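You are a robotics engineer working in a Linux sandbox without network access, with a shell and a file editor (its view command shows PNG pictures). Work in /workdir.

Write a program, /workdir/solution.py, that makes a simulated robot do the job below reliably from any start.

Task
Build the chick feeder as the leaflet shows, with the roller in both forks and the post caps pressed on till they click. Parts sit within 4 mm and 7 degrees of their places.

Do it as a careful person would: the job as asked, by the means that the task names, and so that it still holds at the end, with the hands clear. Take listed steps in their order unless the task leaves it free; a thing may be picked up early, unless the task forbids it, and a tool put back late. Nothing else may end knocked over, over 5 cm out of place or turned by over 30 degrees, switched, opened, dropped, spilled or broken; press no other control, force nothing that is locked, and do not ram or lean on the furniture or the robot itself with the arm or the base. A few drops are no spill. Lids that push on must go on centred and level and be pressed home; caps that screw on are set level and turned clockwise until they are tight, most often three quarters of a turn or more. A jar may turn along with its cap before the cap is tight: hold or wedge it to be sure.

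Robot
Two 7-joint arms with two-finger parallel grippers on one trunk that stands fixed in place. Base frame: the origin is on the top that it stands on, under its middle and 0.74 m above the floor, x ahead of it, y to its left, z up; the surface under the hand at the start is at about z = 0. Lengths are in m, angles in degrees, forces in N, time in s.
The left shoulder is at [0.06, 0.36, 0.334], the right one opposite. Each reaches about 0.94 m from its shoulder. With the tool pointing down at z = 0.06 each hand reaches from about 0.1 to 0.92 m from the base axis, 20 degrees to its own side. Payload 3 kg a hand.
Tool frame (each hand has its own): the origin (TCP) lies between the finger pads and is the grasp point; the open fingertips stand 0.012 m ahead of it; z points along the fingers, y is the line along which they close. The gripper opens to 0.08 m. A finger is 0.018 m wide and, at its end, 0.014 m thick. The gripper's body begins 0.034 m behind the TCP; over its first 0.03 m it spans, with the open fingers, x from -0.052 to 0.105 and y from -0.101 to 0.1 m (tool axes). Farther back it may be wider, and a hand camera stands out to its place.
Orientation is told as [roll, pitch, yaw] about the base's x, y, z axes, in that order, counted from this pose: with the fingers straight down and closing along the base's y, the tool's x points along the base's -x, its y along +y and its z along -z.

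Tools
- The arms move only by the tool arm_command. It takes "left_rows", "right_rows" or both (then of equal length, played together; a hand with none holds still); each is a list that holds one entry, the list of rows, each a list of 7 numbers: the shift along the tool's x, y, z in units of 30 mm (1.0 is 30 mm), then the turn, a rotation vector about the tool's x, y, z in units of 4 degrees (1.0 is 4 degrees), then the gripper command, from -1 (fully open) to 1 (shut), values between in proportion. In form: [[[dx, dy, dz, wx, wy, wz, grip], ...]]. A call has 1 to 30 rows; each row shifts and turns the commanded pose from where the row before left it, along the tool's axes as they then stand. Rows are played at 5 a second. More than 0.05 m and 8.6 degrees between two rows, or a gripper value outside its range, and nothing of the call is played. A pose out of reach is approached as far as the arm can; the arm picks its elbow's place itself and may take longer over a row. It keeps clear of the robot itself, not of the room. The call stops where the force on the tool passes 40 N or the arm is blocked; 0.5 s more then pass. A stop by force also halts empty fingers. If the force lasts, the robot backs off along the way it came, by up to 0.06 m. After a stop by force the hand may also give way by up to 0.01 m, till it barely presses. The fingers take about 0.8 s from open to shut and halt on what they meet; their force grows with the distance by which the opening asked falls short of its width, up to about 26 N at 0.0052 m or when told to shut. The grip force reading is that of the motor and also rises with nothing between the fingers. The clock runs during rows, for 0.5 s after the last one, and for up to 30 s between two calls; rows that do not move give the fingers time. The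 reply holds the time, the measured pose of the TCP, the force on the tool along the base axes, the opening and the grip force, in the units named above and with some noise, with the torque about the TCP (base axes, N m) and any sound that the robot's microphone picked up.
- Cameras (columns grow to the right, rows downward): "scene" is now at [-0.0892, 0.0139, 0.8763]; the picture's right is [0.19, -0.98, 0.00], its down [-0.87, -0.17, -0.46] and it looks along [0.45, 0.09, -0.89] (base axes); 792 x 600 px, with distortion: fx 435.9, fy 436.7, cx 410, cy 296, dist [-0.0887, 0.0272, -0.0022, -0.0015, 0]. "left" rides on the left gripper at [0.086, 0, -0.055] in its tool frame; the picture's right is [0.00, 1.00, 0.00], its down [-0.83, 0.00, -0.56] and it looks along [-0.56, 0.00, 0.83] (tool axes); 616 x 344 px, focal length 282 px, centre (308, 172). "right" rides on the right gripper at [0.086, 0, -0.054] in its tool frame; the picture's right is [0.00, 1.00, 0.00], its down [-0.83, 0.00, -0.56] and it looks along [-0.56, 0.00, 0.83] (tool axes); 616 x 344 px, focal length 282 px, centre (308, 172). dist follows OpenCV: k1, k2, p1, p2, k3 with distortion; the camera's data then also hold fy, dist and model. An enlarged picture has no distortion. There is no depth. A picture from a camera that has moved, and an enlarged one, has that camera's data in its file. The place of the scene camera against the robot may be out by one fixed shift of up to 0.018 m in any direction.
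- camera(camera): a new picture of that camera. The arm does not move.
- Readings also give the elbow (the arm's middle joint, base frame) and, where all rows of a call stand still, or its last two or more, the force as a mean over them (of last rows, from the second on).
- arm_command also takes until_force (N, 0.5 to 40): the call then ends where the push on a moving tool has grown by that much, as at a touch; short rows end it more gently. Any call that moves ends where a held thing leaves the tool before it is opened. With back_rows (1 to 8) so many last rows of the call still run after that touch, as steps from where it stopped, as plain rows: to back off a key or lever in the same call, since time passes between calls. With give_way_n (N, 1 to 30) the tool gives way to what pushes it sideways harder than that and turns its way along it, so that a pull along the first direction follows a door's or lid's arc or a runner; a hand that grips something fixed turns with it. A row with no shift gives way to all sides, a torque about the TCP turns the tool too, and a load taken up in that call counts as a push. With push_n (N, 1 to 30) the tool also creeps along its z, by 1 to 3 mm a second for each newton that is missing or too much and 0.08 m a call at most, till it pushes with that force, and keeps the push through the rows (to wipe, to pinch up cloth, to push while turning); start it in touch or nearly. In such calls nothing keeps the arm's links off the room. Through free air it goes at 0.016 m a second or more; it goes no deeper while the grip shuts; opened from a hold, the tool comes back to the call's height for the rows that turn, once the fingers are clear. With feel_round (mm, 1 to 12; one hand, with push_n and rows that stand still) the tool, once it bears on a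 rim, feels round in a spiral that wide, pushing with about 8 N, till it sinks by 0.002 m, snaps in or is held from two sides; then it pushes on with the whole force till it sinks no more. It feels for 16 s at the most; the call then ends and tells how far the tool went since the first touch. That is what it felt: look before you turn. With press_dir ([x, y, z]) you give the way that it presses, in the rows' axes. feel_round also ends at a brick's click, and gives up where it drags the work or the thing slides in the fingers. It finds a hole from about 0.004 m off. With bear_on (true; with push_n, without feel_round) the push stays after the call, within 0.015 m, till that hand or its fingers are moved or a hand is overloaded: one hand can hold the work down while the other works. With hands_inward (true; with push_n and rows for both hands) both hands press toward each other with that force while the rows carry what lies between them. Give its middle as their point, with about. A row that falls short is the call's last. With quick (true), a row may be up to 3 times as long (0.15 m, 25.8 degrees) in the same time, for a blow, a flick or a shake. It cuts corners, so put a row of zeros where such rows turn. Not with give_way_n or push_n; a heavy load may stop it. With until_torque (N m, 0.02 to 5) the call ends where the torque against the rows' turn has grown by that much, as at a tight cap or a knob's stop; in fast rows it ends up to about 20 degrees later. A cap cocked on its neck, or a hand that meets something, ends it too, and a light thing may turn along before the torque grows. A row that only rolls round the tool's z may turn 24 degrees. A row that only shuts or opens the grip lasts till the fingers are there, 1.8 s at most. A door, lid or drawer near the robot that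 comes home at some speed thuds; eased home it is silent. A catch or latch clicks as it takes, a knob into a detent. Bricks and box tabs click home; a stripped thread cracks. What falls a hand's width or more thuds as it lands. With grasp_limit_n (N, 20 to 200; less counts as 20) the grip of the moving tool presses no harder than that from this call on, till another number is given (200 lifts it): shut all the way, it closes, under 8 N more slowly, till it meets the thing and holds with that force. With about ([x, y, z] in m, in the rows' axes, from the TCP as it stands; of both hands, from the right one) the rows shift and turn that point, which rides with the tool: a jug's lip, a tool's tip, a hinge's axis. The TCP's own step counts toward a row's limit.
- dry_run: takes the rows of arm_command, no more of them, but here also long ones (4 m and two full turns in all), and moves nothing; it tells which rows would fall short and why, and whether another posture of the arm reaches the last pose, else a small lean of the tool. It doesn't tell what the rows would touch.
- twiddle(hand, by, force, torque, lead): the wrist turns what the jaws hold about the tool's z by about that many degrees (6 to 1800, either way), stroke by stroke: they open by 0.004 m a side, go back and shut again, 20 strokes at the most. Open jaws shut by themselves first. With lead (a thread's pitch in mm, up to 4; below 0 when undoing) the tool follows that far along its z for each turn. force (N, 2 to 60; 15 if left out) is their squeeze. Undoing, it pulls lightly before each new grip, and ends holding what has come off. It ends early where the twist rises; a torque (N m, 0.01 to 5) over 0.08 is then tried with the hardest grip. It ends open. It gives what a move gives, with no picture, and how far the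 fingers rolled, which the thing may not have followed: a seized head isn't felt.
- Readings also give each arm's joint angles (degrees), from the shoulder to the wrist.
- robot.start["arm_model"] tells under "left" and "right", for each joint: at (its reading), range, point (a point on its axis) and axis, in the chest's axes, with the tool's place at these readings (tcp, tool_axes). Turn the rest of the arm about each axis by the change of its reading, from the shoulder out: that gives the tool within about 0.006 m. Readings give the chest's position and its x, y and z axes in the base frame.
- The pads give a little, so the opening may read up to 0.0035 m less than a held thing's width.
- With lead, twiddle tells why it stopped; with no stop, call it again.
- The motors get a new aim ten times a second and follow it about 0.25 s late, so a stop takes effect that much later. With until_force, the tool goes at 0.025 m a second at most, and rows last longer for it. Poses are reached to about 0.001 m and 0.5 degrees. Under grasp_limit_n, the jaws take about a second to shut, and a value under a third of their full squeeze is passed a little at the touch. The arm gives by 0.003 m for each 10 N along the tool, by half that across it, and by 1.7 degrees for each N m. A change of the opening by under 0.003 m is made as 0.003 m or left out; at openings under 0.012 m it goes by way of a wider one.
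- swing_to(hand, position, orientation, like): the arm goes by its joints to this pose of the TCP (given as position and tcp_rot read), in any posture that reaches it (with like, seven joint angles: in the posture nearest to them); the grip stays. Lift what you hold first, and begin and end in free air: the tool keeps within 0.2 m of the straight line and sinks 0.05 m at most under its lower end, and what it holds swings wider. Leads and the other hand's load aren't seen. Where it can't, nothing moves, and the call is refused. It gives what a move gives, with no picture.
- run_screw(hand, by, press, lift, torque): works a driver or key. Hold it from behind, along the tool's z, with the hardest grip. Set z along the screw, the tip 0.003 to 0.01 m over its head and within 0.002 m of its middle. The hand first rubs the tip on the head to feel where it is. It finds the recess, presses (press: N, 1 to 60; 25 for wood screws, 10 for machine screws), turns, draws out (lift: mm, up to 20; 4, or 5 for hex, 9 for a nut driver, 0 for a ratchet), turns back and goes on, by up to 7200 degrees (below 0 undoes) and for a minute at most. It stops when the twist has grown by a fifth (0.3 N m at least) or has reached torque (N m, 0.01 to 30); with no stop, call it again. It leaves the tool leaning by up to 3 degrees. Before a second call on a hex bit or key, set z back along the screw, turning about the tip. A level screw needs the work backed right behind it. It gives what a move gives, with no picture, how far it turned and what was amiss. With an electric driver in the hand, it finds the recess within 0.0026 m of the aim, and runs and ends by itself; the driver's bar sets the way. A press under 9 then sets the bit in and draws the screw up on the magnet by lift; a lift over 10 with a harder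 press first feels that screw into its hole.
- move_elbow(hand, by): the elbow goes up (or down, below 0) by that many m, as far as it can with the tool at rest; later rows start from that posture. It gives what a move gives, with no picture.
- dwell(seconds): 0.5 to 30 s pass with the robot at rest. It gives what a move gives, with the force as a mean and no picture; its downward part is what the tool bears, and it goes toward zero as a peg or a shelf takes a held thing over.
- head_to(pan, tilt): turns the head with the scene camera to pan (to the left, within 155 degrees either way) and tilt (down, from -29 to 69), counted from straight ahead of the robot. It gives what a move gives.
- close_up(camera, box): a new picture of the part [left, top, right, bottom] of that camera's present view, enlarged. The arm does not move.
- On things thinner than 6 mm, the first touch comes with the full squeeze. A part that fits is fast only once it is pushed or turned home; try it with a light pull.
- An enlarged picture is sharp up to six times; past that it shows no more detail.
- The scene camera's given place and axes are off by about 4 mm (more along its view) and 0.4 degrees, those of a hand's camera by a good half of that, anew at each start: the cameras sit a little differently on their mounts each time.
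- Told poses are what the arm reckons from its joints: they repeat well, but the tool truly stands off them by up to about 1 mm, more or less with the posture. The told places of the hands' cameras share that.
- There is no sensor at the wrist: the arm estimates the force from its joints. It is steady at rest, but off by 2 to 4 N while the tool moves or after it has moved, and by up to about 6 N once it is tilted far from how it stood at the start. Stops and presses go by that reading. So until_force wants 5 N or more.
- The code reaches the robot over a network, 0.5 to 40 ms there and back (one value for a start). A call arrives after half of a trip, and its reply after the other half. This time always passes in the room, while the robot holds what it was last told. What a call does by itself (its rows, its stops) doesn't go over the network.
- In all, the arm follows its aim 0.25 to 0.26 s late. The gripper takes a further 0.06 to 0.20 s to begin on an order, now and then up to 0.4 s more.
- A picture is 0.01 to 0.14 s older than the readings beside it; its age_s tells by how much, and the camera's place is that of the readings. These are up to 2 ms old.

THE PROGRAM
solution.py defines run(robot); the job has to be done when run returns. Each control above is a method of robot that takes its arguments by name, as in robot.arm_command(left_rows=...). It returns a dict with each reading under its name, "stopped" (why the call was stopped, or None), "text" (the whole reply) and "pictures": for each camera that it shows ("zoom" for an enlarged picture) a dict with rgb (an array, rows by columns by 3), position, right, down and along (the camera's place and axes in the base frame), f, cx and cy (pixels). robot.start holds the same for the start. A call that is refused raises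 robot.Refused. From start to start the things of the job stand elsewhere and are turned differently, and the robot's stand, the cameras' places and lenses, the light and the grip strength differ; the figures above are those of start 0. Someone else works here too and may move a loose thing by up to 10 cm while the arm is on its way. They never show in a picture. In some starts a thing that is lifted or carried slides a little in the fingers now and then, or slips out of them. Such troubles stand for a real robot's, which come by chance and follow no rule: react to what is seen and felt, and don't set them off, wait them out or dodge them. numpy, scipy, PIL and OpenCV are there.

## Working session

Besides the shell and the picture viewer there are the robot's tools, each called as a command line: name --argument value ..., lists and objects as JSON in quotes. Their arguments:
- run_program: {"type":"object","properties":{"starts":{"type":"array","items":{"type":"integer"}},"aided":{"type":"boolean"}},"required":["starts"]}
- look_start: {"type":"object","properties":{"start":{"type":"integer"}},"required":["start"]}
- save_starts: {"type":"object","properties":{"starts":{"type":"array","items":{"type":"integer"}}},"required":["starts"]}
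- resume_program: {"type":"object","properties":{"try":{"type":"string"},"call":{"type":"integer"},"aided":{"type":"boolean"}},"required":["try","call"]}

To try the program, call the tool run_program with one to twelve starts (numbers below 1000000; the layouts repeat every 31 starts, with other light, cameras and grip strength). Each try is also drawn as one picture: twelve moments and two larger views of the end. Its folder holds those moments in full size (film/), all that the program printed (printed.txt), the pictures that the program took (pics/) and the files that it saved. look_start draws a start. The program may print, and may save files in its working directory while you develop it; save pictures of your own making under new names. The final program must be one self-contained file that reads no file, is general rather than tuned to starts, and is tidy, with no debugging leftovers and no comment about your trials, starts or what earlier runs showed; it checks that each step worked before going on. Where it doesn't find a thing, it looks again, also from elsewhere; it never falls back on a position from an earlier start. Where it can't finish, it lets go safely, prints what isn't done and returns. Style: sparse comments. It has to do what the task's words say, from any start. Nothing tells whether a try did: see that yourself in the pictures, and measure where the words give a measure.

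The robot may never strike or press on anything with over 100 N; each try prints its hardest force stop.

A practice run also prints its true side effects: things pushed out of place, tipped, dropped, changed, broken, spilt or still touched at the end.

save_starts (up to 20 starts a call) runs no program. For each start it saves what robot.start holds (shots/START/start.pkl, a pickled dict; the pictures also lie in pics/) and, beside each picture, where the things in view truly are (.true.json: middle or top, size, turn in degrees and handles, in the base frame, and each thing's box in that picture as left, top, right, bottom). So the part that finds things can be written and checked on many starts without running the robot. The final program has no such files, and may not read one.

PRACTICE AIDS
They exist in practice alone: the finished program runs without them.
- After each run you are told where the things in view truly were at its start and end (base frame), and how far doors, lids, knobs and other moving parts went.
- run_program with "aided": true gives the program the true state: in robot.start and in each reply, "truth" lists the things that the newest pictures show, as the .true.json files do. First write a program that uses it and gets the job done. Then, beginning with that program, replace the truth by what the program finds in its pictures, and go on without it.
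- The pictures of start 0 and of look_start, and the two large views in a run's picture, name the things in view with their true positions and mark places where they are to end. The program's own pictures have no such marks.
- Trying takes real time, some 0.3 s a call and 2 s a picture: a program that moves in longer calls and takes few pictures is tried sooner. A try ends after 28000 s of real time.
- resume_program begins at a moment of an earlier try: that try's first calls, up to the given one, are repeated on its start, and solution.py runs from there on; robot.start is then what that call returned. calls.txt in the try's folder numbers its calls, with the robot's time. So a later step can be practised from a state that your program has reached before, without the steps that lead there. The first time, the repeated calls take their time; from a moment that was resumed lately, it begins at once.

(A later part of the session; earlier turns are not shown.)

run_program --starts '[113,114,118,120,133,134]' --aided true

```text
start 113: the program ran to its end; ended at 658 s after 414 calls; force stops 0; side effects: none; picture: runs/045_start113/film.png
truly, at the start (base frame, m): feed trough middle [0.134, 0.087, 0.02], turned 104.0 degrees; wire hoop middle [0.415, -0.15, 0.052], turned -90.0 degrees; wire hoop middle [0.415, -0.194, 0.052], turned -90.0 degrees; wire hoop middle [0.415, -0.238, 0.052], turned -90.0 degrees; wire hoop middle [0.415, -0.282, 0.052], turned -90.0 degrees; wire hoop middle [0.415, -0.326, 0.052], turned -90.0 degrees; trough divider middle [0.28, -0.15, 0.033], turned -90.0 degrees; forked post middle [0.375, 0.48, 0.076], turned -90.0 degrees; trough divider middle [0.28, -0.2, 0.033], turned -90.0 degrees; forked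 post middle [0.375, 0.405, 0.076], turned -90.0 degrees; guard roller middle [0.34, 0.335, 0.017], turned 0.0 degrees; post cap middle [0.236, -0.021, 0.009], turned 57.0 degrees; post cap middle [0.31, -0.278, 0.009], turned 20.0 degrees; leaflet middle [0.615, 0.076, 0.133], turned -99.0 degrees; feeder base middle [0.385, 0.09, 0.019], turned -90.0 degrees
truly, at the end (base frame, m): feed trough middle [0.385, 0.09, 0.051], turned 90.0 degrees; wire hoop middle [0.415, -0.15, 0.052], turned -90.0 degrees; wire hoop middle [0.415, -0.194, 0.052], turned -90.0 degrees; wire hoop middle [0.415, -0.238, 0.052], turned -90.0 degrees; wire hoop middle [0.415, -0.282, 0.052], turned -90.0 degrees; wire hoop middle [0.415, -0.326, 0.052], turned -90.0 degrees; trough divider middle [0.385, 0.067, 0.063], turned -90.0 degrees; forked post middle [0.385, -0.053, 0.087], turned -90.0 degrees; trough divider middle [0.384, 0.114, 0.063], turned -90.0 degrees; forked post middle [0.375, 0.405, 0.076], turned -90.0 degrees; guard roller middle [0.34, 0.335, 0.017], turned 0.0 degrees; post cap middle [0.385, -0.053, 0.16], turned 90.0 degrees; post cap middle [0.31, -0.278, 0.009], turned 20.0 degrees
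Not done: hoop, hoop, hoop, hoop, hoop, post, roller, cap.

start 114: the program ran to its end; ended at 557 s after 361 calls; force stops 0; side effects: none; picture: runs/045_start114/film.png
truly, at the start (base frame, m): feed trough middle [0.171, 0.153, 0.02], turned -112.0 degrees; wire hoop middle [0.415, -0.15, 0.052], turned -90.0 degrees; wire hoop middle [0.415, -0.194, 0.052], turned -90.0 degrees; wire hoop middle [0.415, -0.238, 0.052], turned -90.0 degrees; wire hoop middle [0.415, -0.282, 0.052], turned -90.0 degrees; wire hoop middle [0.415, -0.326, 0.052], turned -90.0 degrees; trough divider middle [0.28, -0.15, 0.033], turned -90.0 degrees; forked post middle [0.375, 0.48, 0.076], turned -90.0 degrees; trough divider middle [0.28, -0.2, 0.033], turned -90.0 degrees; forked post middle [0.375, 0.405, 0.076], turned -90.0 degrees; guard roller middle [0.34, 0.335, 0.017], turned 0.0 degrees; post cap middle [0.357, -0.426, 0.009], turned -149.0 degrees; post cap middle [0.216, -0.024, 0.009], turned -155.0 degrees; leaflet middle [0.617, 0.003, 0.133], turned -78.0 degrees; feeder base middle [0.385, 0.09, 0.019], turned -90.0 degrees
truly, at the end (base frame, m): feed trough middle [0.385, 0.09, 0.051], turned -90.0 degrees; wire hoop middle [0.415, -0.15, 0.052], turned -90.0 degrees; wire hoop middle [0.415, -0.194, 0.052], turned -90.0 degrees; wire hoop middle [0.415, -0.238, 0.052], turned -90.0 degrees; wire hoop middle [0.415, -0.282, 0.052], turned -90.0 degrees; wire hoop middle [0.415, -0.326, 0.052], turned -90.0 degrees; trough divider middle [0.385, 0.066, 0.063], turned -90.0 degrees; forked post middle [0.385, -0.053, 0.087], turned -90.0 degrees; trough divider middle [0.385, 0.115, 0.063], turned -90.0 degrees; forked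 post middle [0.375, 0.405, 0.076], turned -90.0 degrees; guard roller middle [0.34, 0.335, 0.017], turned 0.0 degrees; post cap middle [0.385, -0.053, 0.16], turned -90.0 degrees; post cap middle [0.336, -0.023, 0.047], turned -171.0 degrees
Not done: hoop, hoop, hoop, hoop, hoop, post, roller, cap.

start 118: the program ran to its end; ended at 947 s after 496 calls; force stops 1, the hardest at 50 N; side effects: none; picture: runs/045_start118/film.png
truly, at the start (base frame, m): feed trough middle [0.151, 0.118, 0.02], turned -123.0 degrees; wire hoop middle [0.415, -0.049, 0.052], turned -90.0 degrees; wire hoop middle [0.415, -0.093, 0.052], turned -90.0 degrees; wire hoop middle [0.415, -0.137, 0.052], turned -90.0 degrees; wire hoop middle [0.415, -0.181, 0.052], turned -90.0 degrees; wire hoop middle [0.415, -0.225, 0.052], turned -90.0 degrees; trough divider middle [0.28, -0.05, 0.033], turned -90.0 degrees; forked post middle [0.375, 0.58, 0.076], turned -90.0 degrees; trough divider middle [0.28, -0.1, 0.033], turned -90.0 degrees; forked post middle [0.375, 0.505, 0.076], turned -90.0 degrees; guard roller middle [0.256, 0.52, 0.013], turned 118.0 degrees; post cap middle [0.101, -0.055, 0.009], turned 52.0 degrees; post cap middle [0.101, -0.177, 0.009], turned -37.0 degrees; leaflet middle [0.626, 0.198, 0.133], turned -96.0 degrees; feeder base middle [0.385, 0.19, 0.019], turned -90.0 degrees
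truly, at the end (base frame, m): feed trough middle [0.385, 0.192, 0.051], turned 90.0 degrees; wire hoop middle [0.415, -0.049, 0.052], turned -90.0 degrees; wire hoop middle [0.415, -0.093, 0.052], turned -90.0 degrees; wire hoop middle [0.415, -0.137, 0.052], turned -90.0 degrees; wire hoop middle [0.415, -0.181, 0.052], turned -90.0 degrees; wire hoop middle [0.415, -0.225, 0.052], turned -90.0 degrees; trough divider middle [0.385, 0.168, 0.063], turned -90.0 degrees; forked post middle [0.385, 0.048, 0.087], turned 90.0 degrees; trough divider middle [0.386, 0.107, 0.037], turned 101.0 degrees; forked post middle [0.375, 0.505, 0.076], turned -90.0 degrees; guard roller middle [0.256, 0.52, 0.013], turned 118.0 degrees; post cap middle [0.101, -0.055, 0.009], turned 52.0 degrees; post cap middle [0.385, 0.048, 0.16], turned 0.0 degrees
Not done: divider, hoop, hoop, hoop, hoop, hoop, post, roller, cap.

start 120: the program ran to its end; ended at 526 s after 286 calls; force stops 0; side effects: none; picture: runs/045_start120/film.png
truly, at the start (base frame, m): feed trough middle [0.186, 0.121, 0.02], turned 130.0 degrees; wire hoop middle [0.415, -0.149, 0.052], turned -90.0 degrees; wire hoop middle [0.415, -0.193, 0.052], turned -90.0 degrees; wire hoop middle [0.415, -0.237, 0.052], turned -90.0 degrees; wire hoop middle [0.415, -0.281, 0.052], turned -90.0 degrees; wire hoop middle [0.415, -0.325, 0.052], turned -90.0 degrees; trough divider middle [0.28, -0.15, 0.033], turned -90.0 degrees; forked post middle [0.375, 0.48, 0.076], turned -90.0 degrees; trough divider middle [0.28, -0.2, 0.033], turned -90.0 degrees; forked post middle [0.375, 0.405, 0.076], turned -90.0 degrees; guard roller middle [0.34, 0.335, 0.017], turned 0.0 degrees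; post cap middle [0.087, -0.135, 0.009], turned -71.0 degrees; post cap middle [0.52, -0.31, 0.009], turned -42.0 degrees; leaflet middle [0.609, 0.168, 0.133], turned -90.0 degrees; feeder base middle [0.385, 0.09, 0.019], turned -90.0 degrees
truly, at the end (base frame, m): feed trough middle [0.384, 0.09, 0.051], turned 90.0 degrees; wire hoop middle [0.415, -0.149, 0.052], turned -90.0 degrees; wire hoop middle [0.415, -0.193, 0.052], turned -90.0 degrees; wire hoop middle [0.415, -0.237, 0.052], turned -90.0 degrees; wire hoop middle [0.415, -0.281, 0.052], turned -90.0 degrees; wire hoop middle [0.415, -0.325, 0.052], turned -90.0 degrees; trough divider middle [0.386, 0.009, 0.084], turned -90.0 degrees; forked post middle [0.385, -0.053, 0.087], turned -90.0 degrees; trough divider middle [0.384, 0.066, 0.063], turned 90.0 degrees; forked post middle [0.375, 0.405, 0.076], turned -90.0 degrees; guard roller middle [0.34, 0.335, 0.017], turned 0.0 degrees; post cap middle [0.385, -0.053, 0.16], turned 0.0 degrees; post cap middle [0.52, -0.31, 0.009], turned -42.0 degrees
Not done: divider, hoop, hoop, hoop, hoop, hoop, post, roller, cap.

start 133: the program ran to its end; ended at 513 s after 353 calls; force stops 0; side effects: none; picture: runs/045_start133/film.png
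truly, at the start (base frame, m): feed trough middle [0.172, 0.001, 0.02], turned 102.0 degrees; wire hoop middle [0.415, -0.199, 0.052], turned -90.0 degrees; wire hoop middle [0.415, -0.243, 0.052], turned -90.0 degrees; wire hoop middle [0.415, -0.287, 0.052], turned -90.0 degrees; wire hoop middle [0.415, -0.331, 0.052], turned -90.0 degrees; wire hoop middle [0.415, -0.375, 0.052], turned -90.0 degrees; trough divider middle [0.28, -0.2, 0.033], turned -90.0 degrees; forked post middle [0.375, 0.43, 0.076], turned -90.0 degrees; trough divider middle [0.28, -0.25, 0.033], turned -90.0 degrees; forked post middle [0.375, 0.355, 0.076], turned -90.0 degrees; guard roller middle [0.34, 0.285, 0.017], turned 0.0 degrees; post cap middle [0.064, -0.072, 0.009], turned 33.0 degrees; post cap middle [0.245, -0.428, 0.009], turned -100.0 degrees; leaflet middle [0.653, -0.063, 0.133], turned -97.0 degrees; feeder base middle [0.385, 0.04, 0.019], turned -90.0 degrees
truly, at the end (base frame, m): feed trough middle [0.385, 0.039, 0.051], turned 90.0 degrees; wire hoop middle [0.415, -0.199, 0.052], turned -90.0 degrees; wire hoop middle [0.415, -0.243, 0.052], turned -90.0 degrees; wire hoop middle [0.415, -0.287, 0.052], turned -90.0 degrees; wire hoop middle [0.415, -0.331, 0.052], turned -90.0 degrees; wire hoop middle [0.415, -0.375, 0.052], turned -90.0 degrees; trough divider middle [0.408, -0.168, 0.025], turned -98.0 degrees; forked post middle [0.375, 0.43, 0.076], turned -90.0 degrees; trough divider middle [0.386, 0.015, 0.063], turned -90.0 degrees; forked post middle [0.385, -0.103, 0.087], turned -90.0 degrees; guard roller middle [0.34, 0.285, 0.017], turned 0.0 degrees; post cap middle [0.385, -0.103, 0.16], turned -90.0 degrees; post cap middle [0.245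, -0.428, 0.009], turned -100.0 degrees
Not done: divider, hoop, hoop, hoop, hoop, hoop, post, roller, cap.

start 134: the program ran to its end; ended at 584 s after 392 calls; force stops 2, the hardest at 40 N; side effects: none; picture: runs/045_start134/film.png
truly, at the start (base frame, m): feed trough middle [0.22, 0.02, 0.02], turned 98.0 degrees; wire hoop middle [0.415, -0.149, 0.052], turned -90.0 degrees; wire hoop middle [0.415, -0.193, 0.052], turned -90.0 degrees; wire hoop middle [0.415, -0.237, 0.052], turned -90.0 degrees; wire hoop middle [0.415, -0.281, 0.052], turned -90.0 degrees; wire hoop middle [0.415, -0.325, 0.052], turned -90.0 degrees; trough divider middle [0.28, -0.15, 0.033], turned -90.0 degrees; forked post middle [0.375, 0.48, 0.076], turned -90.0 degrees; trough divider middle [0.28, -0.2, 0.033], turned -90.0 degrees; forked post middle [0.375, 0.405, 0.076], turned -90.0 degrees; guard roller middle [0.34, 0.335, 0.017], turned 0.0 degrees; post cap middle [0.433, -0.395, 0.009], turned -67.0 degrees; post cap middle [0.143, -0.221, 0.009], turned 146.0 degrees; leaflet middle [0.652, 0.007, 0.133], turned -81.0 degrees; feeder base middle [0.385, 0.09, 0.019], turned -90.0 degrees
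truly, at the end (base frame, m): feed trough middle [0.385, 0.091, 0.051], turned 90.0 degrees; wire hoop middle [0.416, -0.15, 0.052], turned -90.0 degrees; wire hoop middle [0.415, -0.193, 0.052], turned -90.0 degrees; wire hoop middle [0.415, -0.237, 0.052], turned -90.0 degrees; wire hoop middle [0.415, -0.281, 0.052], turned -90.0 degrees; wire hoop middle [0.415, -0.325, 0.052], turned -90.0 degrees; trough divider middle [0.385, 0.067, 0.063], turned -90.0 degrees; forked post middle [0.385, -0.052, 0.087], turned -90.0 degrees; trough divider middle [0.385, 0.115, 0.063], turned -89.0 degrees; forked post middle [0.375, 0.405, 0.076], turned -90.0 degrees; guard roller middle [0.34, 0.335, 0.017], turned 0.0 degrees; post cap middle [0.385, -0.052, 0.16], turned 0.0 degrees; post cap middle [0.143, -0.221, 0.009], turned 146.0 degrees
Not done: hoop, hoop, hoop, hoop, hoop, post, roller, cap.
```

```bash
cd /workdir && ls && cat dev/d.sh && dev/d.sh 045 2>&1 | cut -c1-220 | head -150
```

```text
dev
pics
runs
shots
solution.py
src
src_024
src_027
src_033
src_034
src_037
src_038
src_040
src_043
src_044
start0
#!/bin/sh
for d in /workdir/runs/$1*/; do echo "== $(basename $d) $(tail -1 $d/log.txt)"; grep -E "DROP|relay|rescue|handed|BUILT|!!|fetched|Error|missing \['|passed its limit" $d/log.txt | grep -v "test drop\|Refusal" | sed 's/^ *//; s/ *\[[^]]*\]\[[^]]*\]//g; s/cpu.*//; s/REVIEWED.*missing/missing/; s/err\[.*//; s/!! //; s/Trouble //; s/hold vs nominal//; s/BUILT \([a-z]*\).*/+\1/; s/DROP \([a-z]*\).*/DROP \1/' | cut -c1-60 | uniq -c | sed 's/^ *1 //; s/^ *//' | tr '\n' '|' | cut -c1-${W:-1300}; echo; done
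== 045_start113 END t=658 calls 414 real 792 cpu 181
+trough|DROP divider|relay None |rescue 4.5 |fetched True|relay 5.4 |handed over [4.5] |+divider|DROP divider|relay None |rescue 7.5 |fetched True|relay 4.5 |handed over [4.5] |+divider|+post|DROP cap|+cap|

== 045_start114 END t=557 calls 361 real 712 cpu 145
+trough|DROP divider|+divider|DROP divider|+divider|+post|Dropped the cap slipped out of the fingers|DROP cap|missing ['cap']|+cap|

== 045_start118 END t=947 calls 496 real 1100 cpu 330
+trough|DROP divider|+divider|DROP divider|missing ['divider']|no divider was found that can be taken|missing ['divider']|no divider was found that can be taken|relay 4.3 |Moved the divider has been moved|relay 6.0 |Move

== 045_start120 END t=526 calls 286 real 806 cpu 251
+trough|DROP divider|relay None |rescue None None |fetched False|+divider|relay None |rescue None None |fetched False|no divider was found that can be taken|relay None |rescue None None |fetched False|no divider was foun

== 045_start133 END t=513 calls 353 real 670 cpu 146
+trough|DROP divider|relay None |+divider|relay None |fetched False|no divider was found that can be taken|relay None |fetched False|no divider was found that can be taken|relay None |fetched False|no divider was found t

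== 045_start134 END t=584 calls 392 real 729 cpu 138
+trough|DROP divider|+divider|DROP divider|relay None |rescue 7.1 |#180 t=256 arm_c l {} [320.7 -131.6 34.5] F [3.6, -1.7, 5.6]|the divider was not gripped well|relay None |rescue 7.6 |#218 t=326 arm_c r {'until_force': 
```

```bash
cd /workdir && wc -l src/*.py && cat src/h_job.py
```

```text
    97 src/a_head.py
   204 src/b_shapes.py
   239 src/c_vision.py
   246 src/d_find.py
   147 src/e_kin.py
   179 src/f_rig.py
   454 src/g_plan.py
   654 src/h_job.py
  2220 total


# ---------------------------------------------------------------- the job

ATTEMPTS = 8
RESTARTS = 12


class Moved(Trouble):
    """The part is no longer where it was seen."""


class Blocked(Trouble):
    """The hand cannot get there."""


class Step:
    """A part's place on the base in mm, and how far above that place it starts to go in."""

    def __init__(self, shape, x, z, entry):
        self.shape, self.place, self.entry = shape, shift(x * MM, 0, z * MM), entry * MM
        self.hover = self.entry + 0.04 + 0.4 * shape.half[0]  # a long part may have tipped in the fingers
        self.part = None


def leaflet_steps():
    return ([Step(TROUGH, 0, -7, 7)] + [Step(DIVIDER, x, -4, 37) for x in DIVIDER_AT]
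            + [Step(HOOP, x, -22, 22) for x in HOOP_AT] + [Step(POST, x, -24, 24) for x in POST_AT]
            + [Step(ROLLER, 0, 98, 36)] + [Step(CAP, x, 113, 8) for x in POST_AT])


def nearest_twin(shape, T, like):
    return min((T @ twin for twin in shape.twins), key=lambda option: apart(option, like)[1])


class Job:
    def __init__(self, robot):
        self.rig, self.steps = Rig(robot), leaflet_steps()
        self.room, self.planner, self.lost = None, None, {}

    # ---- getting about

    def swing(self, hand, q, T=None, splits=4):
        """Swings to the posture q; in halves where the way is long or bowed, or the robot finds none."""
        tools = hand.arm.place(np.linspace(hand.q, q, 9))[0]
        T, path = tools[-1] if T is None else T, tools[:, :3, 3]
        bow = np.linalg.norm(path - np.linspace(path[0], path[-1], 9), axis=1).max()
        sag = min(path[0, 2], path[-1, 2]) - path[:, 2].min()
        if not splits or (bow < 0.15 and sag < 0.035 and np.abs(q - hand.q).max() < 130):
            try:
                return self.rig.swing(hand, T, q)
            except Refusal:
                if apart(hand.T, T)[0] < 0.12 and bow < 0.01 and np.abs(q - hand.q).max() < 40:
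                    return self.rig.go(hand, T)
                if not splits:
                    raise
        self.swing(hand, (hand.q + q) / 2, splits=splits - 1)
        self.swing(hand, q, T, splits - 1)

    def travel(self, hand, T, q):
        """Swings to the pose T in the posture q."""
        refused = []
        while len(refused) < 5:
            route = next(self.planner.routes(hand, q, refused), None)
            if route is None:
                break
            try:
                for via in route:
                    self.swing(hand, via, T if via is route[-1] else None)
                return
            except Refusal:
                refused.append(np.array([hand.q, via]))
        raise Blocked(f"there is no clear way for the {hand.name} arm")

    def park(self, *hands):
        for hand in hands:
            try:
                if apart(hand.T, hand.park[0])[0] > 0.02:
                    self.travel(hand, *hand.park)
            except Blocked:
                for one in (self.rig.other(hand), hand):
                    self.travel(one, *one.park)

    def peek(self, hands, points, distance, headings, slant=34, come_back=False):
        """A picture of the points from a hand's camera, or None where no hand gets there."""
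        for hand, T, q in itertools.islice(self.planner.vantages(hands, points, distance, headings, slant), 3):
            start = hand.aim, hand.q
            try:
                self.travel(hand, T, q)
            except Blocked:
                continue
            view = self.rig.look(hand.name)
            if come_back:
                self.travel(hand, *start)
            return view
        return None

    # ---- finding things

    def survey(self):
        rig = self.rig
        for hand in rig.hands:
            rig.glide(hand, raised(hand.T, max(0.0, 0.45 - hand.T[2, 3])), step=0.04)
            rig.swing(hand, *hand.park)
        for pan, tilt in ((0, 62), (12, 58), (-12, 58)):
            rig.robot.head_to(pan=pan, tilt=tilt)
            view = rig.overview()
            self.room = Room(rig.trunk, *table_top(view))
            bases = find(BASE, view, self.room.on_table, most=2)
            if bases and bases[0].support > 0.6:
                break
        else:
            raise Trouble("the base was not found")
        rig.mounts.add(view, bases[0])
        view.T = view.told @ rig.mounts.mend["scene"]
        self.planner, self.room.base = Planner(rig, self.room), rig.mounts.base
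        view.balance = rig.balance["scene"] = colour_balance(view, self.room.base)
        for fit in find(LEAFLET, view, self.room.on_table):
            self.room.fixed += [(LEAFLET, fit.T), (STAND, fit.T @ spin(y=-29))]
        self.spot(view)
        self.calibrate()
        self.search()
        view.T = view.told @ rig.mounts.mend["scene"]
        self.anchor(view)
        self.room.fixed += fixtures(view, self.room.things(), self.room.on_table)

    def calibrate(self):
        """Both hands look at the bare base from several sides, which tells how each camera sits."""
        rig, room = self.rig, self.room
        for hand in rig.hands:
            seen = 0
            for distance, heading in ((0.26, 90), (0.2, 0), (0.2, 180), (0.3, 270)):
                points = carry(room.base, grid((-60, 60), (-40, 40), 3))
                view = self.peek([hand], points, distance, [heading + heading_of(room.base) % 180 - 90])
                if view is None:
                    continue
                doubt = spread(3, 0.5) if seen else spread((10, 10, 4), (0.5, 0.5, 1))
                fit = Fit(BASE, room.base, doubt, [view], room.beside_base(), tries=300)
                if fit.support > 0.55:
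                    rig.mounts.add(view, fit)
                    rig.balance.setdefault(hand.name, colour_balance(view, fit.T))
                    seen += 1
                    self.settle(rig.mounts.base)
            if not seen:
                raise Trouble(f"the {hand.name} camera did not see the base")
            self.park(hand)

    def settle(self, base):
        """Moves all that the head has seen along with the base, to where the hands see it."""
        room = self.room
        change = shift(*(base - room.base)[:2, 3]) @ pose(room.base[:3, 3]) @ spin(
            z=heading_of(base) - heading_of(room.base)) @ pose(-room.base[:3, 3])
        room.base, room.fixed = base, [(shape, change @ T) for shape, T in room.fixed]
        for part in room.parts:
            part.T = change @ part.T

    def missing(self, shape):
        return sum(step.shape is shape for step in self.steps) - sum(p.shape is shape for p in self.room.parts)

    def spot(self, view):
        """Takes note of the missing parts that the picture shows."""
        room = self.room
        view.blockers += [(shape, T) for shape, T in room.fixed if shape is LEAFLET]
        for shape in GRASPS:
            if self.missing(shape):
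                for fit in find(shape, view, room.on_table, room.things(), self.missing(shape)):
                    room.parts.append(Part(shape, fit.T, LOOKS[shape].rest[2, 3]))
                    rack = pose((*fit.T[:2, 3], 0)) @ spin(z=heading_of(fit.T))
                    if shape in RACKS and all(apart(rack, T)[0] > 0.02 for _, T in room.fixed):
                        room.fixed.append((RACKS[shape], rack))

    def search(self):
        """Looks for missing parts with the hands' cameras, first where the head cannot see."""
        room = self.room
        spots = grid(np.arange(40, 800, 45), np.arange(-900, 900, 45), 10)
        spots = spots[room.on_table(spots) & (Solids(room.bounds + room.fixed).distance(spots) > 0.01)]
        worth = np.where(Solids(self.rig.head.blockers + room.things()).hide(self.rig.head.eye, spots), 1.0, 0.02)
        worth *= np.where(spots[:, 0] < 0.55, 1.0, 0.1)
        for _ in range(24):
            if not any(self.missing(shape) for shape in GRASPS):
                return
            close = cdist(spots, spots) < 0.12
            best = (close @ worth + 0.1 * worth).argmax()
            view = self.peek(self.rig.hands, spots[best] + grid(0, 0, (0, 10, 20)), 0.3, np.random.default_rng(best).permutation(12) * 30)
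            worth[close[best]] *= 0.5
            if view is not None:
                self.spot(view)
                pixels, depth = view.project(spots)
                hidden = Solids(view.blockers + room.things()).hide(view.eye, spots)
                worth[view.shows(pixels, 25) & (depth < 0.42) & ~hidden] *= 0.02

    def review(self):
        """Looks over the table again, forgets the parts that have gone from their places and finds them anew."""
        room = self.room
        self.park(*self.rig.hands)
        view = self.rig.overview()
        self.anchor(view)
        for part in [p for shape in GRASPS for p in room.loose(shape)]:
            around = Solids(view.blockers + room.things(part))
            hidden = around.hide(view.eye, carry(part.T, LOOKS[part.shape].core)).mean()
            gone = hidden < 0.3 and tinge(part.shape, part.T, view, view.marks(LOOKS[part.shape].tint)) < 0.4
            if not part.views if part.rest is None else gone:
                self.forget(part)
        if all(part.rest is not None for part in self.lost):
            self.spot(view)
        for part in self.lost:
            self.retrieve(part, view)
        self.spot(view)
        self.search()
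        self.lost = {part: near for part, near in self.lost.items() if self.missing(part.shape)}

    def retrieve(self, part, overview):
        """Looks from several sides round where a part was lost. One that has fallen may lie anyhow."""
        room, shape, views = self.room, part.shape, [overview]
        places = grid(np.arange(0, 900, 10), np.arange(-900, 900, 10), np.arange(10, 130, 10))
        places, near, rough = places[room.on_table(places)], self.lost[part] * (1, 1, 0) + 0.03 * UP, part.T
        for heading in np.arange(7) * 130:
            if not self.missing(shape):
                return
            views += filter(None, [self.peek(self.rig.hands, near + grid((-40, 40), (-40, 40), 20), 0.3, [heading])])
            if part.rest is not None:
                self.spot(views[-1])
            if not self.missing(shape):
                return
            rough, score = tumbled(shape, views, places, room.things(), rough)
            if score > 0.3:
                near = carry(rough, shape.middle)
            fit = len(views) > 3 and find_fallen(shape, views, [part.T, *rolled_over(shape, rough)], room.things())
            if fit and fit.support > 0.45 and (fit.supports > 0.35).sum() > 2:
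                room.parts.append(Part(shape, fit.T, None))
                room.parts[-1].failed, room.parts[-1].views = part.failed, views[1:]

    def anchor(self, view, held=()):
        """Corrects a picture's pose so that it shows the base where it is known to be."""
        room = self.room
        others = room.beside_base() + list(held)
        view.T = room.base @ inverse(Fit(BASE, room.base, spread(1.0, 0.1), [view], others, tries=30).T) @ view.T

    def forget(self, part, near=None):
        self.room.parts.remove(part)
        self.lost[part] = part.middle if near is None else near

    def sight(self, hand, part, views, doubt):
        """Adds a picture from the hand to the views and measures the loose part again."""
        shape, view, first = part.shape, self.rig.look(hand.name), not views and part.rest is not None
        views.append(view)
        if shape is ROLLER:
            views = [self.rig.close_up(carry(part.T, shape.corners))] + views
        part.settle()
        fit = Fit(shape, part.T, part.doubt(doubt), part.views + views, self.room.things(part), tries=max(120, int(40 * doubt)))
        there = fit.supports[-1] > (0.52 if first else 0.44) - 0.25 * tinge(shape, fit.T, view, view.marks(LOOKS[shape].tint))
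        if not there or (shape is ROLLER and fit.lengthwise < 0.25):
            if not part.held:
                self.forget(part)
            raise Moved(f"the {shape.name} has been moved")
        part.T = fit.T
        return fit

    # ---- picking up

    def grip(self, plan):
        """Brings the open jaws round the part, looking as they go, and shuts them."""
        rig, planner, part, hand, grasp = self.rig, self.planner, plan.part, plan.hand, plan.grasp
        part.failed.append((hand, grasp))
        found = planner.approach(hand, part.T @ grasp.T, grasp.opening, *planner.surroundings(rig.other(hand)),
                                 give=2 * MM, lengthwise=part.held)
        if found is None:
            raise Trouble(f"the {part.shape.name} cannot be reached")
        _, hand.way, q = found

        def over(height):
            return raised(part.T @ grasp.T, height, hand.way)

        def room_at(T):
            return planner.hand_gap(T, grasp.opening, planner.surroundings(rig.other(hand))[0])

        rig.jaws(hand, grasp.opening)
        self.travel(hand, over(HOVER), q)
        hand.way_out, views = hand.aim, []
        self.sight(hand, part, views, 9.0 if part.held else 3.0)
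        for side in (-0.06, 0.06) * (grasp.width < 0.01):  # thin parts are seen edge on from straight above
            T = hand.aim @ shift(y=side)
            if room_at(T) > 0.01 and hand.arm.follow(hand.q, T) is not None:
                rig.go(hand, T)
                self.sight(hand, part, views, 2.0)
                rig.go(hand, over(HOVER - 0.02))
                break
        if room_at(over(MM)) < -1.5 * MM:
            raise Moved(f"the {part.shape.name} lies otherwise than it seemed")
        rig.go(hand, over(0.035))
        self.sight(hand, part, views, 1.5)
        rig.trim(hand, over(0.035))
        part.views = []
        if rig.glide(hand, raised(hand.aim, -0.035, hand.way), step=0.004, until_force=7):
            raise Trouble(f"the fingers met something beside the {part.shape.name}")
        self.sight(hand, part, views, 1.0)
        rig.trim(hand, over(0))
        if apart(hand.T, over(0))[0] > 3 * MM:
            raise Trouble(f"the hand does not get to the {part.shape.name}")
        if grasp not in GRASPS[part.shape]:  # round a fallen part the fingertips go down to what it lies on
            rig.glide(hand, raised(hand.aim, -4 * MM, hand.way), step=0.001, until_force=5)
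        rig.jaws(hand, 0)
        if not -3.5 * MM < hand.width - grasp.width < 2.5 * MM:
            raise Trouble(f"the {part.shape.name} was not gripped well")
        hand.part, hand.held_width, part.held = part, hand.width, True
        miss = inverse(hand.T) @ part.T @ grasp.T
        hand.hold = shift(y=-miss[1, 3]) @ miss @ inverse(grasp.shut)  # the jaws centre the part

    def pick(self, plan):
        rig, part, hand = self.rig, plan.part, plan.hand
        self.park(rig.other(hand))
        self.grip(plan)
        hand.homes = [part.T]
< truncated lines 323-363 >
...    shape, side = hand.part.shape, heading_of(hand.T) + 90
        points = carry(hand.T @ hand.hold, shape.middle + shape.half * grid((-1, 1), (-1, 1), (-1, 0)) * 1100)
        view = self.peek([self.rig.other(hand)], points, 0.25, [side, side + 180], slant=55, come_back=True)
        return [view] if view else []

    def measure(self, hand, step, watched=False):
        """Looks at the held part and at its place from the hand, the head and perhaps the other hand."""
        rig, room, shape = self.rig, self.room, step.shape
        views = self.watch(hand) if watched else []
        T = hand.T @ hand.hold
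        views[:0] = rig.look(hand.name), rig.close_up(np.vstack([carry(T, shape.corners), carry(room.base, BASE.corners)]))
        others = room.beside_base() + [(shape, T)]
        was = room.base
        room.base = Fit(BASE, was, spread((0.7, 0.7, 0.2), (0.05, 0.05, 0.15)), views[:1], others, tries=30).T
        for view in views[1:]:
            self.anchor(view, [(shape, T)])
        for part in (part for part in room.parts if part.built):
            part.T = room.base @ inverse(was) @ part.T
        taker = self.taker(step)
        if taker:
            cov = spread((0.6, 0.6, 0.3), (0.05, 0.05, 0.3) if taker.shape is TROUGH else (0.3, 0.3, 0.7))
            taker.part.T = Fit(taker.shape, self.seat(taker), cov, views, room.things(taker.part) + [(shape, T)], tries=30).T
        fit = self.in_fingers(hand, views)
        if fit.support < 0.55 and not watched:
            return self.measure(hand, step, watched=True)
        if fit.support < 0.35:
            raise Trouble(f"the {shape.name} cannot be made out in the fingers")
        hand.hold = inverse(hand.T) @ fit.T

    def in_fingers(self, hand, views):
        """The best fit of the held part, which may have slid or tipped."""
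        shape, fits = hand.part.shape, []
        aside = any(view.camera == self.rig.other(hand).name for view in views)
        edge_on = hand.width < 0.01 and not aside  # only a view from the side tells how a thin part has slid
        for doubt, tipped in ((0.5, 0), (2, 0), (6, 0), (12, 0), (6, 14), (6, -14), (6, 28), (6, -28)):
            if len(fits) > 2 and (edge_on or max(fit.support for fit in fits) > 0.62):
                break
            T, slip = hand.T @ spin(y=tipped) @ hand.hold, 0.3 if edge_on else doubt
            cov = spread((slip, 0.3, slip), (2 + doubt if shape is HOOP else 0.3, min(slip, 6), 0.4), hand.T)
            arm = lever(T[:3, 3] - hand.T[:3, 3])
            fits.append(Fit(shape, T, arm @ cov @ arm.T, views, self.room.things(), tries=int(30 + 40 * doubt)))
        return next(fit for fit in fits if fit.support > max(f.support for f in fits) - 0.03)

    def mouth(self, hand, step):
        """The pose in which the held part starts to go in."""
        return raised(self.seat(step, hand.T @ hand.hold), step.entry)

    def bring(self, hand, T):
        """Moves the held part to the pose T, finely."""
        target = T @ inverse(hand.hold)
        distance, angle = apart(hand.T, target)
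        if (distance < 3 * MM and angle < 2) or not self.rig.glide(hand, target, step=0.005, until_force=8):
            self.rig.trim(hand, target, hand.hold[:3, 3])

    def height(self, hand, step):
        return (hand.T @ hand.hold)[2, 3] - self.seat(step)[2, 3]

    def lower(self, hand, step, to, force=6):
        """Lowers the held part to that height above its place. Tells whether it touched on the way."""
        down = self.height(hand, step) - to
        return bool(self.rig.glide(hand, raised(hand.aim, -down), step=0.0012, until_force=force))

    def hook(self, hand, step, side):
        """From a touch on the rim: dips one corner of a square part, draws it against its mate, sets the part straight."""
        mouth = raised(self.mouth(hand, step), self.height(hand, step) - step.entry)
        outward = np.array([np.sign(mouth[:3, 0] @ (mouth - self.room.base)[:3, 3]), side, 0])
        corner = 13 * MM * outward * (1 if step.shape is POST else -1)

        def tilted(aside, depth, angle):
            lean = pose(corner + (aside * outward - depth * UP) * MM, turn(unit(np.cross(UP, corner)) * angle * DEG))
            return mouth @ lean @ shift(*-corner) @ inverse(hand.hold)

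        self.rig.glide(hand, raised(hand.aim, 4 * MM))
        self.rig.glide(hand, tilted(-2, -3, 14), step=0.01)
        self.rig.trim(hand, tilted(-2, -3, 14), hand.hold[:3, 3])
        for stage in ((-2, 3.3, 14), (2, 3.3, 14), (2.3, 3.6, 7), (2.3, 4.2, 0), (0, 4.6, 0)):
            if self.rig.glide(hand, tilted(*stage), step=0.004, until_force=8):
                return

    def enter(self, hand, step, attempt):
        """Gets the held part a little way in. Tells whether it went."""
        def blocked():
            return self.height(hand, step) > step.entry - 3.3 * MM

        self.bring(hand, raised(self.mouth(hand, step), 3 * MM))
        if self.lower(hand, step, step.entry - 6 * MM) and step.shape in (TROUGH, DIVIDER, HOOP):
            self.rig.feel(hand, push_n=10, feel_round=3 + attempt // 2)
        elif blocked() and step.shape in (POST, CAP):
            self.hook(hand, step, (-1) ** attempt)
        return not blocked()

    def insert(self, hand, step):
        rig = self.rig
        for attempt in range(ATTEMPTS):
            self.measure(hand, step)
            self.bring(hand, raised(self.mouth(hand, step), 4 * MM))
            hand.way_out = raised(hand.aim, 0.01)
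            self.measure(hand, step, watched=attempt > 0)
            rig.heard = ""
            if self.enter(hand, step, attempt):
                self.lower(hand, step, -3 * MM, force=10)
                if step.shape is CAP and self.height(hand, step) < 3.5 * MM:
                    rig.glide(hand, raised(hand.aim, -12 * MM), step=0.001, until_force=24)
                if step.shape is CAP and rig.clicked():
                    return
                self.measure(hand, step)
                if self.seated(step, hand.T @ hand.hold, 7 if step.shape is HOOP else 4):
                    return
            rig.glide(hand, raised(hand.aim, step.entry + 6 * MM - self.height(hand, step)), step=0.005)
        raise Trouble(f"the {step.shape.name} does not go in")

    def press(self, hand, step):
        """Presses a cap home with the shut fingertips."""
        rig = self.rig
        top = shift(*carry(self.seat(step), (0, 0, 18 * MM)) + UP * 12 * MM) @ spin(z=heading_of(hand.T) + 180) @ POINTING_DOWN
        rig.jaws(hand, 0)
        for force in (28, 36):
            rig.go(hand, raised(top, 0.01))
            rig.trim(hand, raised(top, 0.01))
            rig.glide(hand, raised(top, -0.014), step=0.001, until_force=force)
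            if rig.clicked():
                break
        else:
            print("A cap sits on its post, but no click was heard.")
        rig.go(hand, raised(top, 0.06))

    def let_go(self, hand):
        part, hand.part = hand.part, None
        part.T, part.held, part.rest = hand.T @ hand.hold, self.rig.other(hand).part is part, None
        hand.way_out = raised(hand.aim, 0.06, hand.way)
        self.rig.jaws(hand, hand.held_width + 14 * MM)
        self.rig.go(hand, hand.way_out, step=0.015)
        hand.way_out = None
        return part

    def carry_to(self, hand, seats, height):
        """Takes the held part to that height over the first of the seats that it can be brought to."""
        solids, other = self.room.solids(), self.rig.other(hand).body()
        for give, seat in itertools.product((0.0, 3 * MM), seats):
            T = off_table(seat @ inverse(hand.hold), hand.width + 12 * MM)
            found = self.planner.approach(hand, T, hand.width + 12 * MM, solids, other, height, give)
            if found:
                _, hand.way, q = found
                self.travel(hand, raised(T, height, hand.way), q)
                return seat
        raise Blocked(f"the {hand.part.shape.name} cannot be brought to its place")

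    def set_down(self, hand, spots, early=8 * MM):
        """Sets the held part down at one of the spots. It may touch that much earlier than expected."""
        spot = self.carry_to(hand, spots, 0.04)
        above, down = hand.aim, raised(hand.aim, -0.04, hand.way)
        self.rig.glide(hand, raised(down, -4 * MM), step=0.002, until_force=6)
        if hand.T[2, 3] > down[2, 3] + early:
            self.rig.go(hand, above)
            raise Blocked(f"the {hand.part.shape.name} met something on its way down")
        if apart(spot, hand.part.T)[0] > 0.02:
            hand.part.failed = []
        sure, part = hand.part.rest is not None and spot[2, 2] > 0.99, self.let_go(hand)
        part.T[2, 3], part.rest = spot[2, 3], spot[2, 3] if sure else None

    # ---- the steps

    def seats(self, step):
        return [self.seat(step) @ twin for twin in step.shape.twins if twin[2, 2] > 0]

    def fetch(self, part, step, to_come=()):
        """Moves a part that is hard to get at to the open table. Tells whether there was a way."""
        spots = self.planner.free_spots(part, self.seats(step), step.hover, to_come) if part.upright else []
        plan = self.planner.plan(part, spots, 0.04, fine=False)
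        if not plan and part.rest is None:
            plan, spots = self.planner.rescue(part), []
        if plan:
            self.pick(plan)
            self.set_down(plan.hand, [plan.seat] + spots)
            if part.rest is None:
                self.review()
        return bool(plan)

    def look_ahead(self):
        """Moves the roller and the caps aside in good time where the growing feeder would shut them in."""
        for shape in (ROLLER, CAP):
            index = [step.shape for step in self.steps].index(shape)
            step, to_come = self.steps[index], [(s.shape, self.seat(s)) for s in self.steps[:index]]
            for part in self.room.loose(shape):
                if not part.handy and len(part.failed) < 3 and not self.steps[index - 1].part:
                    plan = self.planner.plan_ahead(part, self.seats(step), step.hover, to_come)
                    part.handy = bool(plan and plan.cost < 6) or self.fetch(part, step, to_come)

    def choose(self, step):
        """A plan for the step, if need be after moving a part to where it is easier to take."""
        planner, seats = self.planner, self.seats(step)
        for _ in range(4):
            loose = sorted(self.room.loose(step.shape), key=lambda part: np.linalg.norm(part.middle - seats[0][:3, 3]))
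            for fallen in (True, False):  # a fallen part may be in the way
                parts = [part for part in loose if (part.rest is None) == fallen]
                plans = (planner.plan(part, seats, step.hover) or planner.relay(part, seats, step.hover) for part in parts)
                plans = list(itertools.islice(filter(None, plans), 2))
                if plans:
                    return min(plans, key=lambda plan: plan.cost)
                if any(self.fetch(part, step) for part in parts):
                    break
            else:
                break
        raise Trouble(f"no {step.shape.name} was found that can be taken")

    def build(self, step):
        self.look_ahead()
        plan = self.choose(step)
        self.pick(plan)
        if plan.then:
            self.hand_over(plan.hand, plan.then)
            plan = plan.then
        hand = plan.hand
        self.carry_to(hand, [plan.seat] + self.seats(step), step.hover)
        self.insert(hand, step)
        part = self.let_go(hand)
        if step.shape is CAP and not self.rig.clicked():
            self.press(hand, step)
        seat = self.seat(step, part.T)
        fit = Fit(step.shape, seat, spread(1.5, 2.0 if step.shape is HOOP else 0.7), [self.rig.look(hand.name)],
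                  self.room.things(part))
        part.T = fit.T
        if step.shape is CAP and self.rig.clicked():
            part.T = seat
        elif fit.support < 0.3 or not self.seated(step, fit.T, 4):
            raise Trouble(f"the {step.shape.name} did not stay in its place")
        part.built, step.part = True, part

    def put_away(self, hand):
        """Puts what the hand holds back where it was, or else on the open table."""
        part = hand.part
        self.park(self.rig.other(hand))
        step = next(s for s in self.steps if s.shape is part.shape and not s.part)
        fit = self.in_fingers(hand, self.watch(hand) + [self.rig.look(hand.name)])
        if fit.support > 0.55:
            hand.hold = inverse(hand.T) @ fit.T
        try:
            self.set_down(hand, hand.homes)
        except Blocked:
            hanging = self.planner.open_spots(part, grounded(part.shape, POINTING_DOWN @ hand.hold))
            spots = self.planner.free_spots(part, self.seats(step), step.hover) + list(itertools.islice(hanging, 12))
            self.set_down(hand, spots, early=0.035)

    def free(self, hand):
        """Takes the hand out of where it is and empties it."""
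        if hand.part and hand.empty():
            hand.part.rest = None
            self.forget(hand.part, carry(hand.T @ hand.hold, hand.part.shape.middle))
            hand.part = None
        if hand.way_out is not None:
            if not hand.part:
                self.rig.jaws(hand, max(hand.width + 12 * MM, OPEN * (1 - hand.grip) / 2))
            self.rig.glide(hand, hand.way_out, step=0.006)
            hand.way_out = None
        if hand.part:
            self.put_away(hand)

    def lay_down(self, hand):
        """Lowers what the hand still holds until it rests on something, and lets go."""
        if hand.part:
            self.rig.glide(hand, raised(hand.aim, -hand.T[2, 3]), step=0.005, until_force=6)
            self.let_go(hand)

    def by_load(self):
        return sorted(self.rig.hands, key=lambda hand: hand.part is not None)

    def complete(self, step):
        for attempt in range(RESTARTS):
            try:
                if attempt:
                    for hand in self.by_load():
                        self.free(hand)
                    self.review()
                return self.build(step)
            except Trouble:
                if attempt == RESTARTS - 1:
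                    raise

    def work(self):
        self.survey()
        for step in self.steps:
            self.complete(step)

    def leave(self):
        """Ends with both hands empty and clear of the work."""
        for action, hand in itertools.product((self.free, self.lay_down, self.park), self.by_load()):
            try:
                action(hand)
            except (Trouble, self.rig.robot.Refused) as trouble:
                print(f"While clearing the hands: {trouble}.")


def run(robot):
    job = Job(robot)
    try:
        job.work()
    except (Trouble, robot.Refused) as trouble:
        print(f"Stopped: {trouble}.")
    job.leave()
    undone = [step.shape.name for step in job.steps if not step.part]
    print(f"Not done: {', '.join(undone)}." if undone else "The feeder is built.")
```

```bash
cd /workdir && sed -n 320,366p src/h_job.py; W=3000 dev/d.sh 045_start134; grep -n -i "limit" runs/045_start134/log.txt | cut -c1-260 | head
```

```text
    def hand_over(self, giver, plan):
        meeting = self.planner.meeting(giver, plan.grasp)
        if meeting is None:
            raise Blocked(f"the {plan.part.shape.name} cannot be passed to the other hand")
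        self.travel(giver, *meeting[1:])
        plan.part.T, giver.way = giver.T @ giver.hold, -giver.T[:3, 2]
        self.grip(plan)
        plan.hand.homes, plan.hand.way_out = [], None
        self.let_go(giver)
        self.park(giver)

    # ---- putting in

    def taker(self, step):
        """The step already done whose part takes this step's part, unless the base does."""
        takers = [s for s in self.steps if s.part and s.shape is {DIVIDER: TROUGH, CAP: POST}.get(step.shape)]
        return min(takers, key=lambda s: apart(s.place, step.place)[0], default=None)

    def seat(self, step, like=None):
        """Where the step's part belongs; of poses that look the same, the one most like the given one."""
        T, taker = self.room.base @ step.place, self.taker(step)
        if taker:
            T = nearest_twin(taker.shape, taker.part.T, self.room.base) @ inverse(taker.place) @ step.place
        return T if like is None else nearest_twin(step.shape, T, like)

    def seated(self, step, T, mm):
        """Whether the part at T is within that many mm of its place, with no corner standing higher than that."""
        seat, corners = self.seat(step, T), step.shape.corners
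        distance, angle = apart(T, seat)
        return max(distance, *(carry(T, corners) - carry(seat, corners))[:, 2]) < mm * MM and angle < 5.5

    def watch(self, hand):
        """A picture of the held part from the side, by the other hand, if that gets there."""
        shape, side = hand.part.shape, heading_of(hand.T) + 90
        points = carry(hand.T @ hand.hold, shape.middle + shape.half * grid((-1, 1), (-1, 1), (-1, 0)) * 1100)
        view = self.peek([self.rig.other(hand)], points, 0.25, [side, side + 180], slant=55, come_back=True)
        return [view] if view else []

    def measure(self, hand, step, watched=False):
        """Looks at the held part and at its place from the hand, the head and perhaps the other hand."""
        rig, room, shape = self.rig, self.room, step.shape
        views = self.watch(hand) if watched else []
        T = hand.T @ hand.hold
        views[:0] = rig.look(hand.name), rig.close_up(np.vstack([carry(T, shape.corners), carry(room.base, BASE.corners)]))
        others = room.beside_base() + [(shape, T)]
        was = room.base
== 045_start134 END t=584 calls 392 real 729 cpu 138
+trough|DROP divider|+divider|DROP divider|relay None |rescue 7.1 |#180 t=256 arm_c l {} [320.7 -131.6 34.5] F [3.6, -1.7, 5.6]|the divider was not gripped well|relay None |rescue 7.6 |#218 t=326 arm_c r {'until_force': 6} [190.5 -41.6 15.1] F [|fetched True|relay 4.4 |handed over [4.6] |+divider|+post|DROP cap|+cap|

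77:  #180 t=256 arm_c l {} [320.7 -131.6 34.5] F [3.6, -1.7, 5.6] w 0.0 stopped in row 1 (left hand): the force on the tool passed its limit at 40 N (the readings are from  ['stops so far: 1, the hardest at 40 N']
117:  #218 t=326 arm_c r {'until_force': 6} [190.5 -41.6 15.1] F [-1.2, -0.6, -1.1] w 0.0574 stopped in row 22 (right hand): the force on the tool passed its limit at 40 N (the readings are fro ['stops so far: 2, the hardest at 40 N']
```

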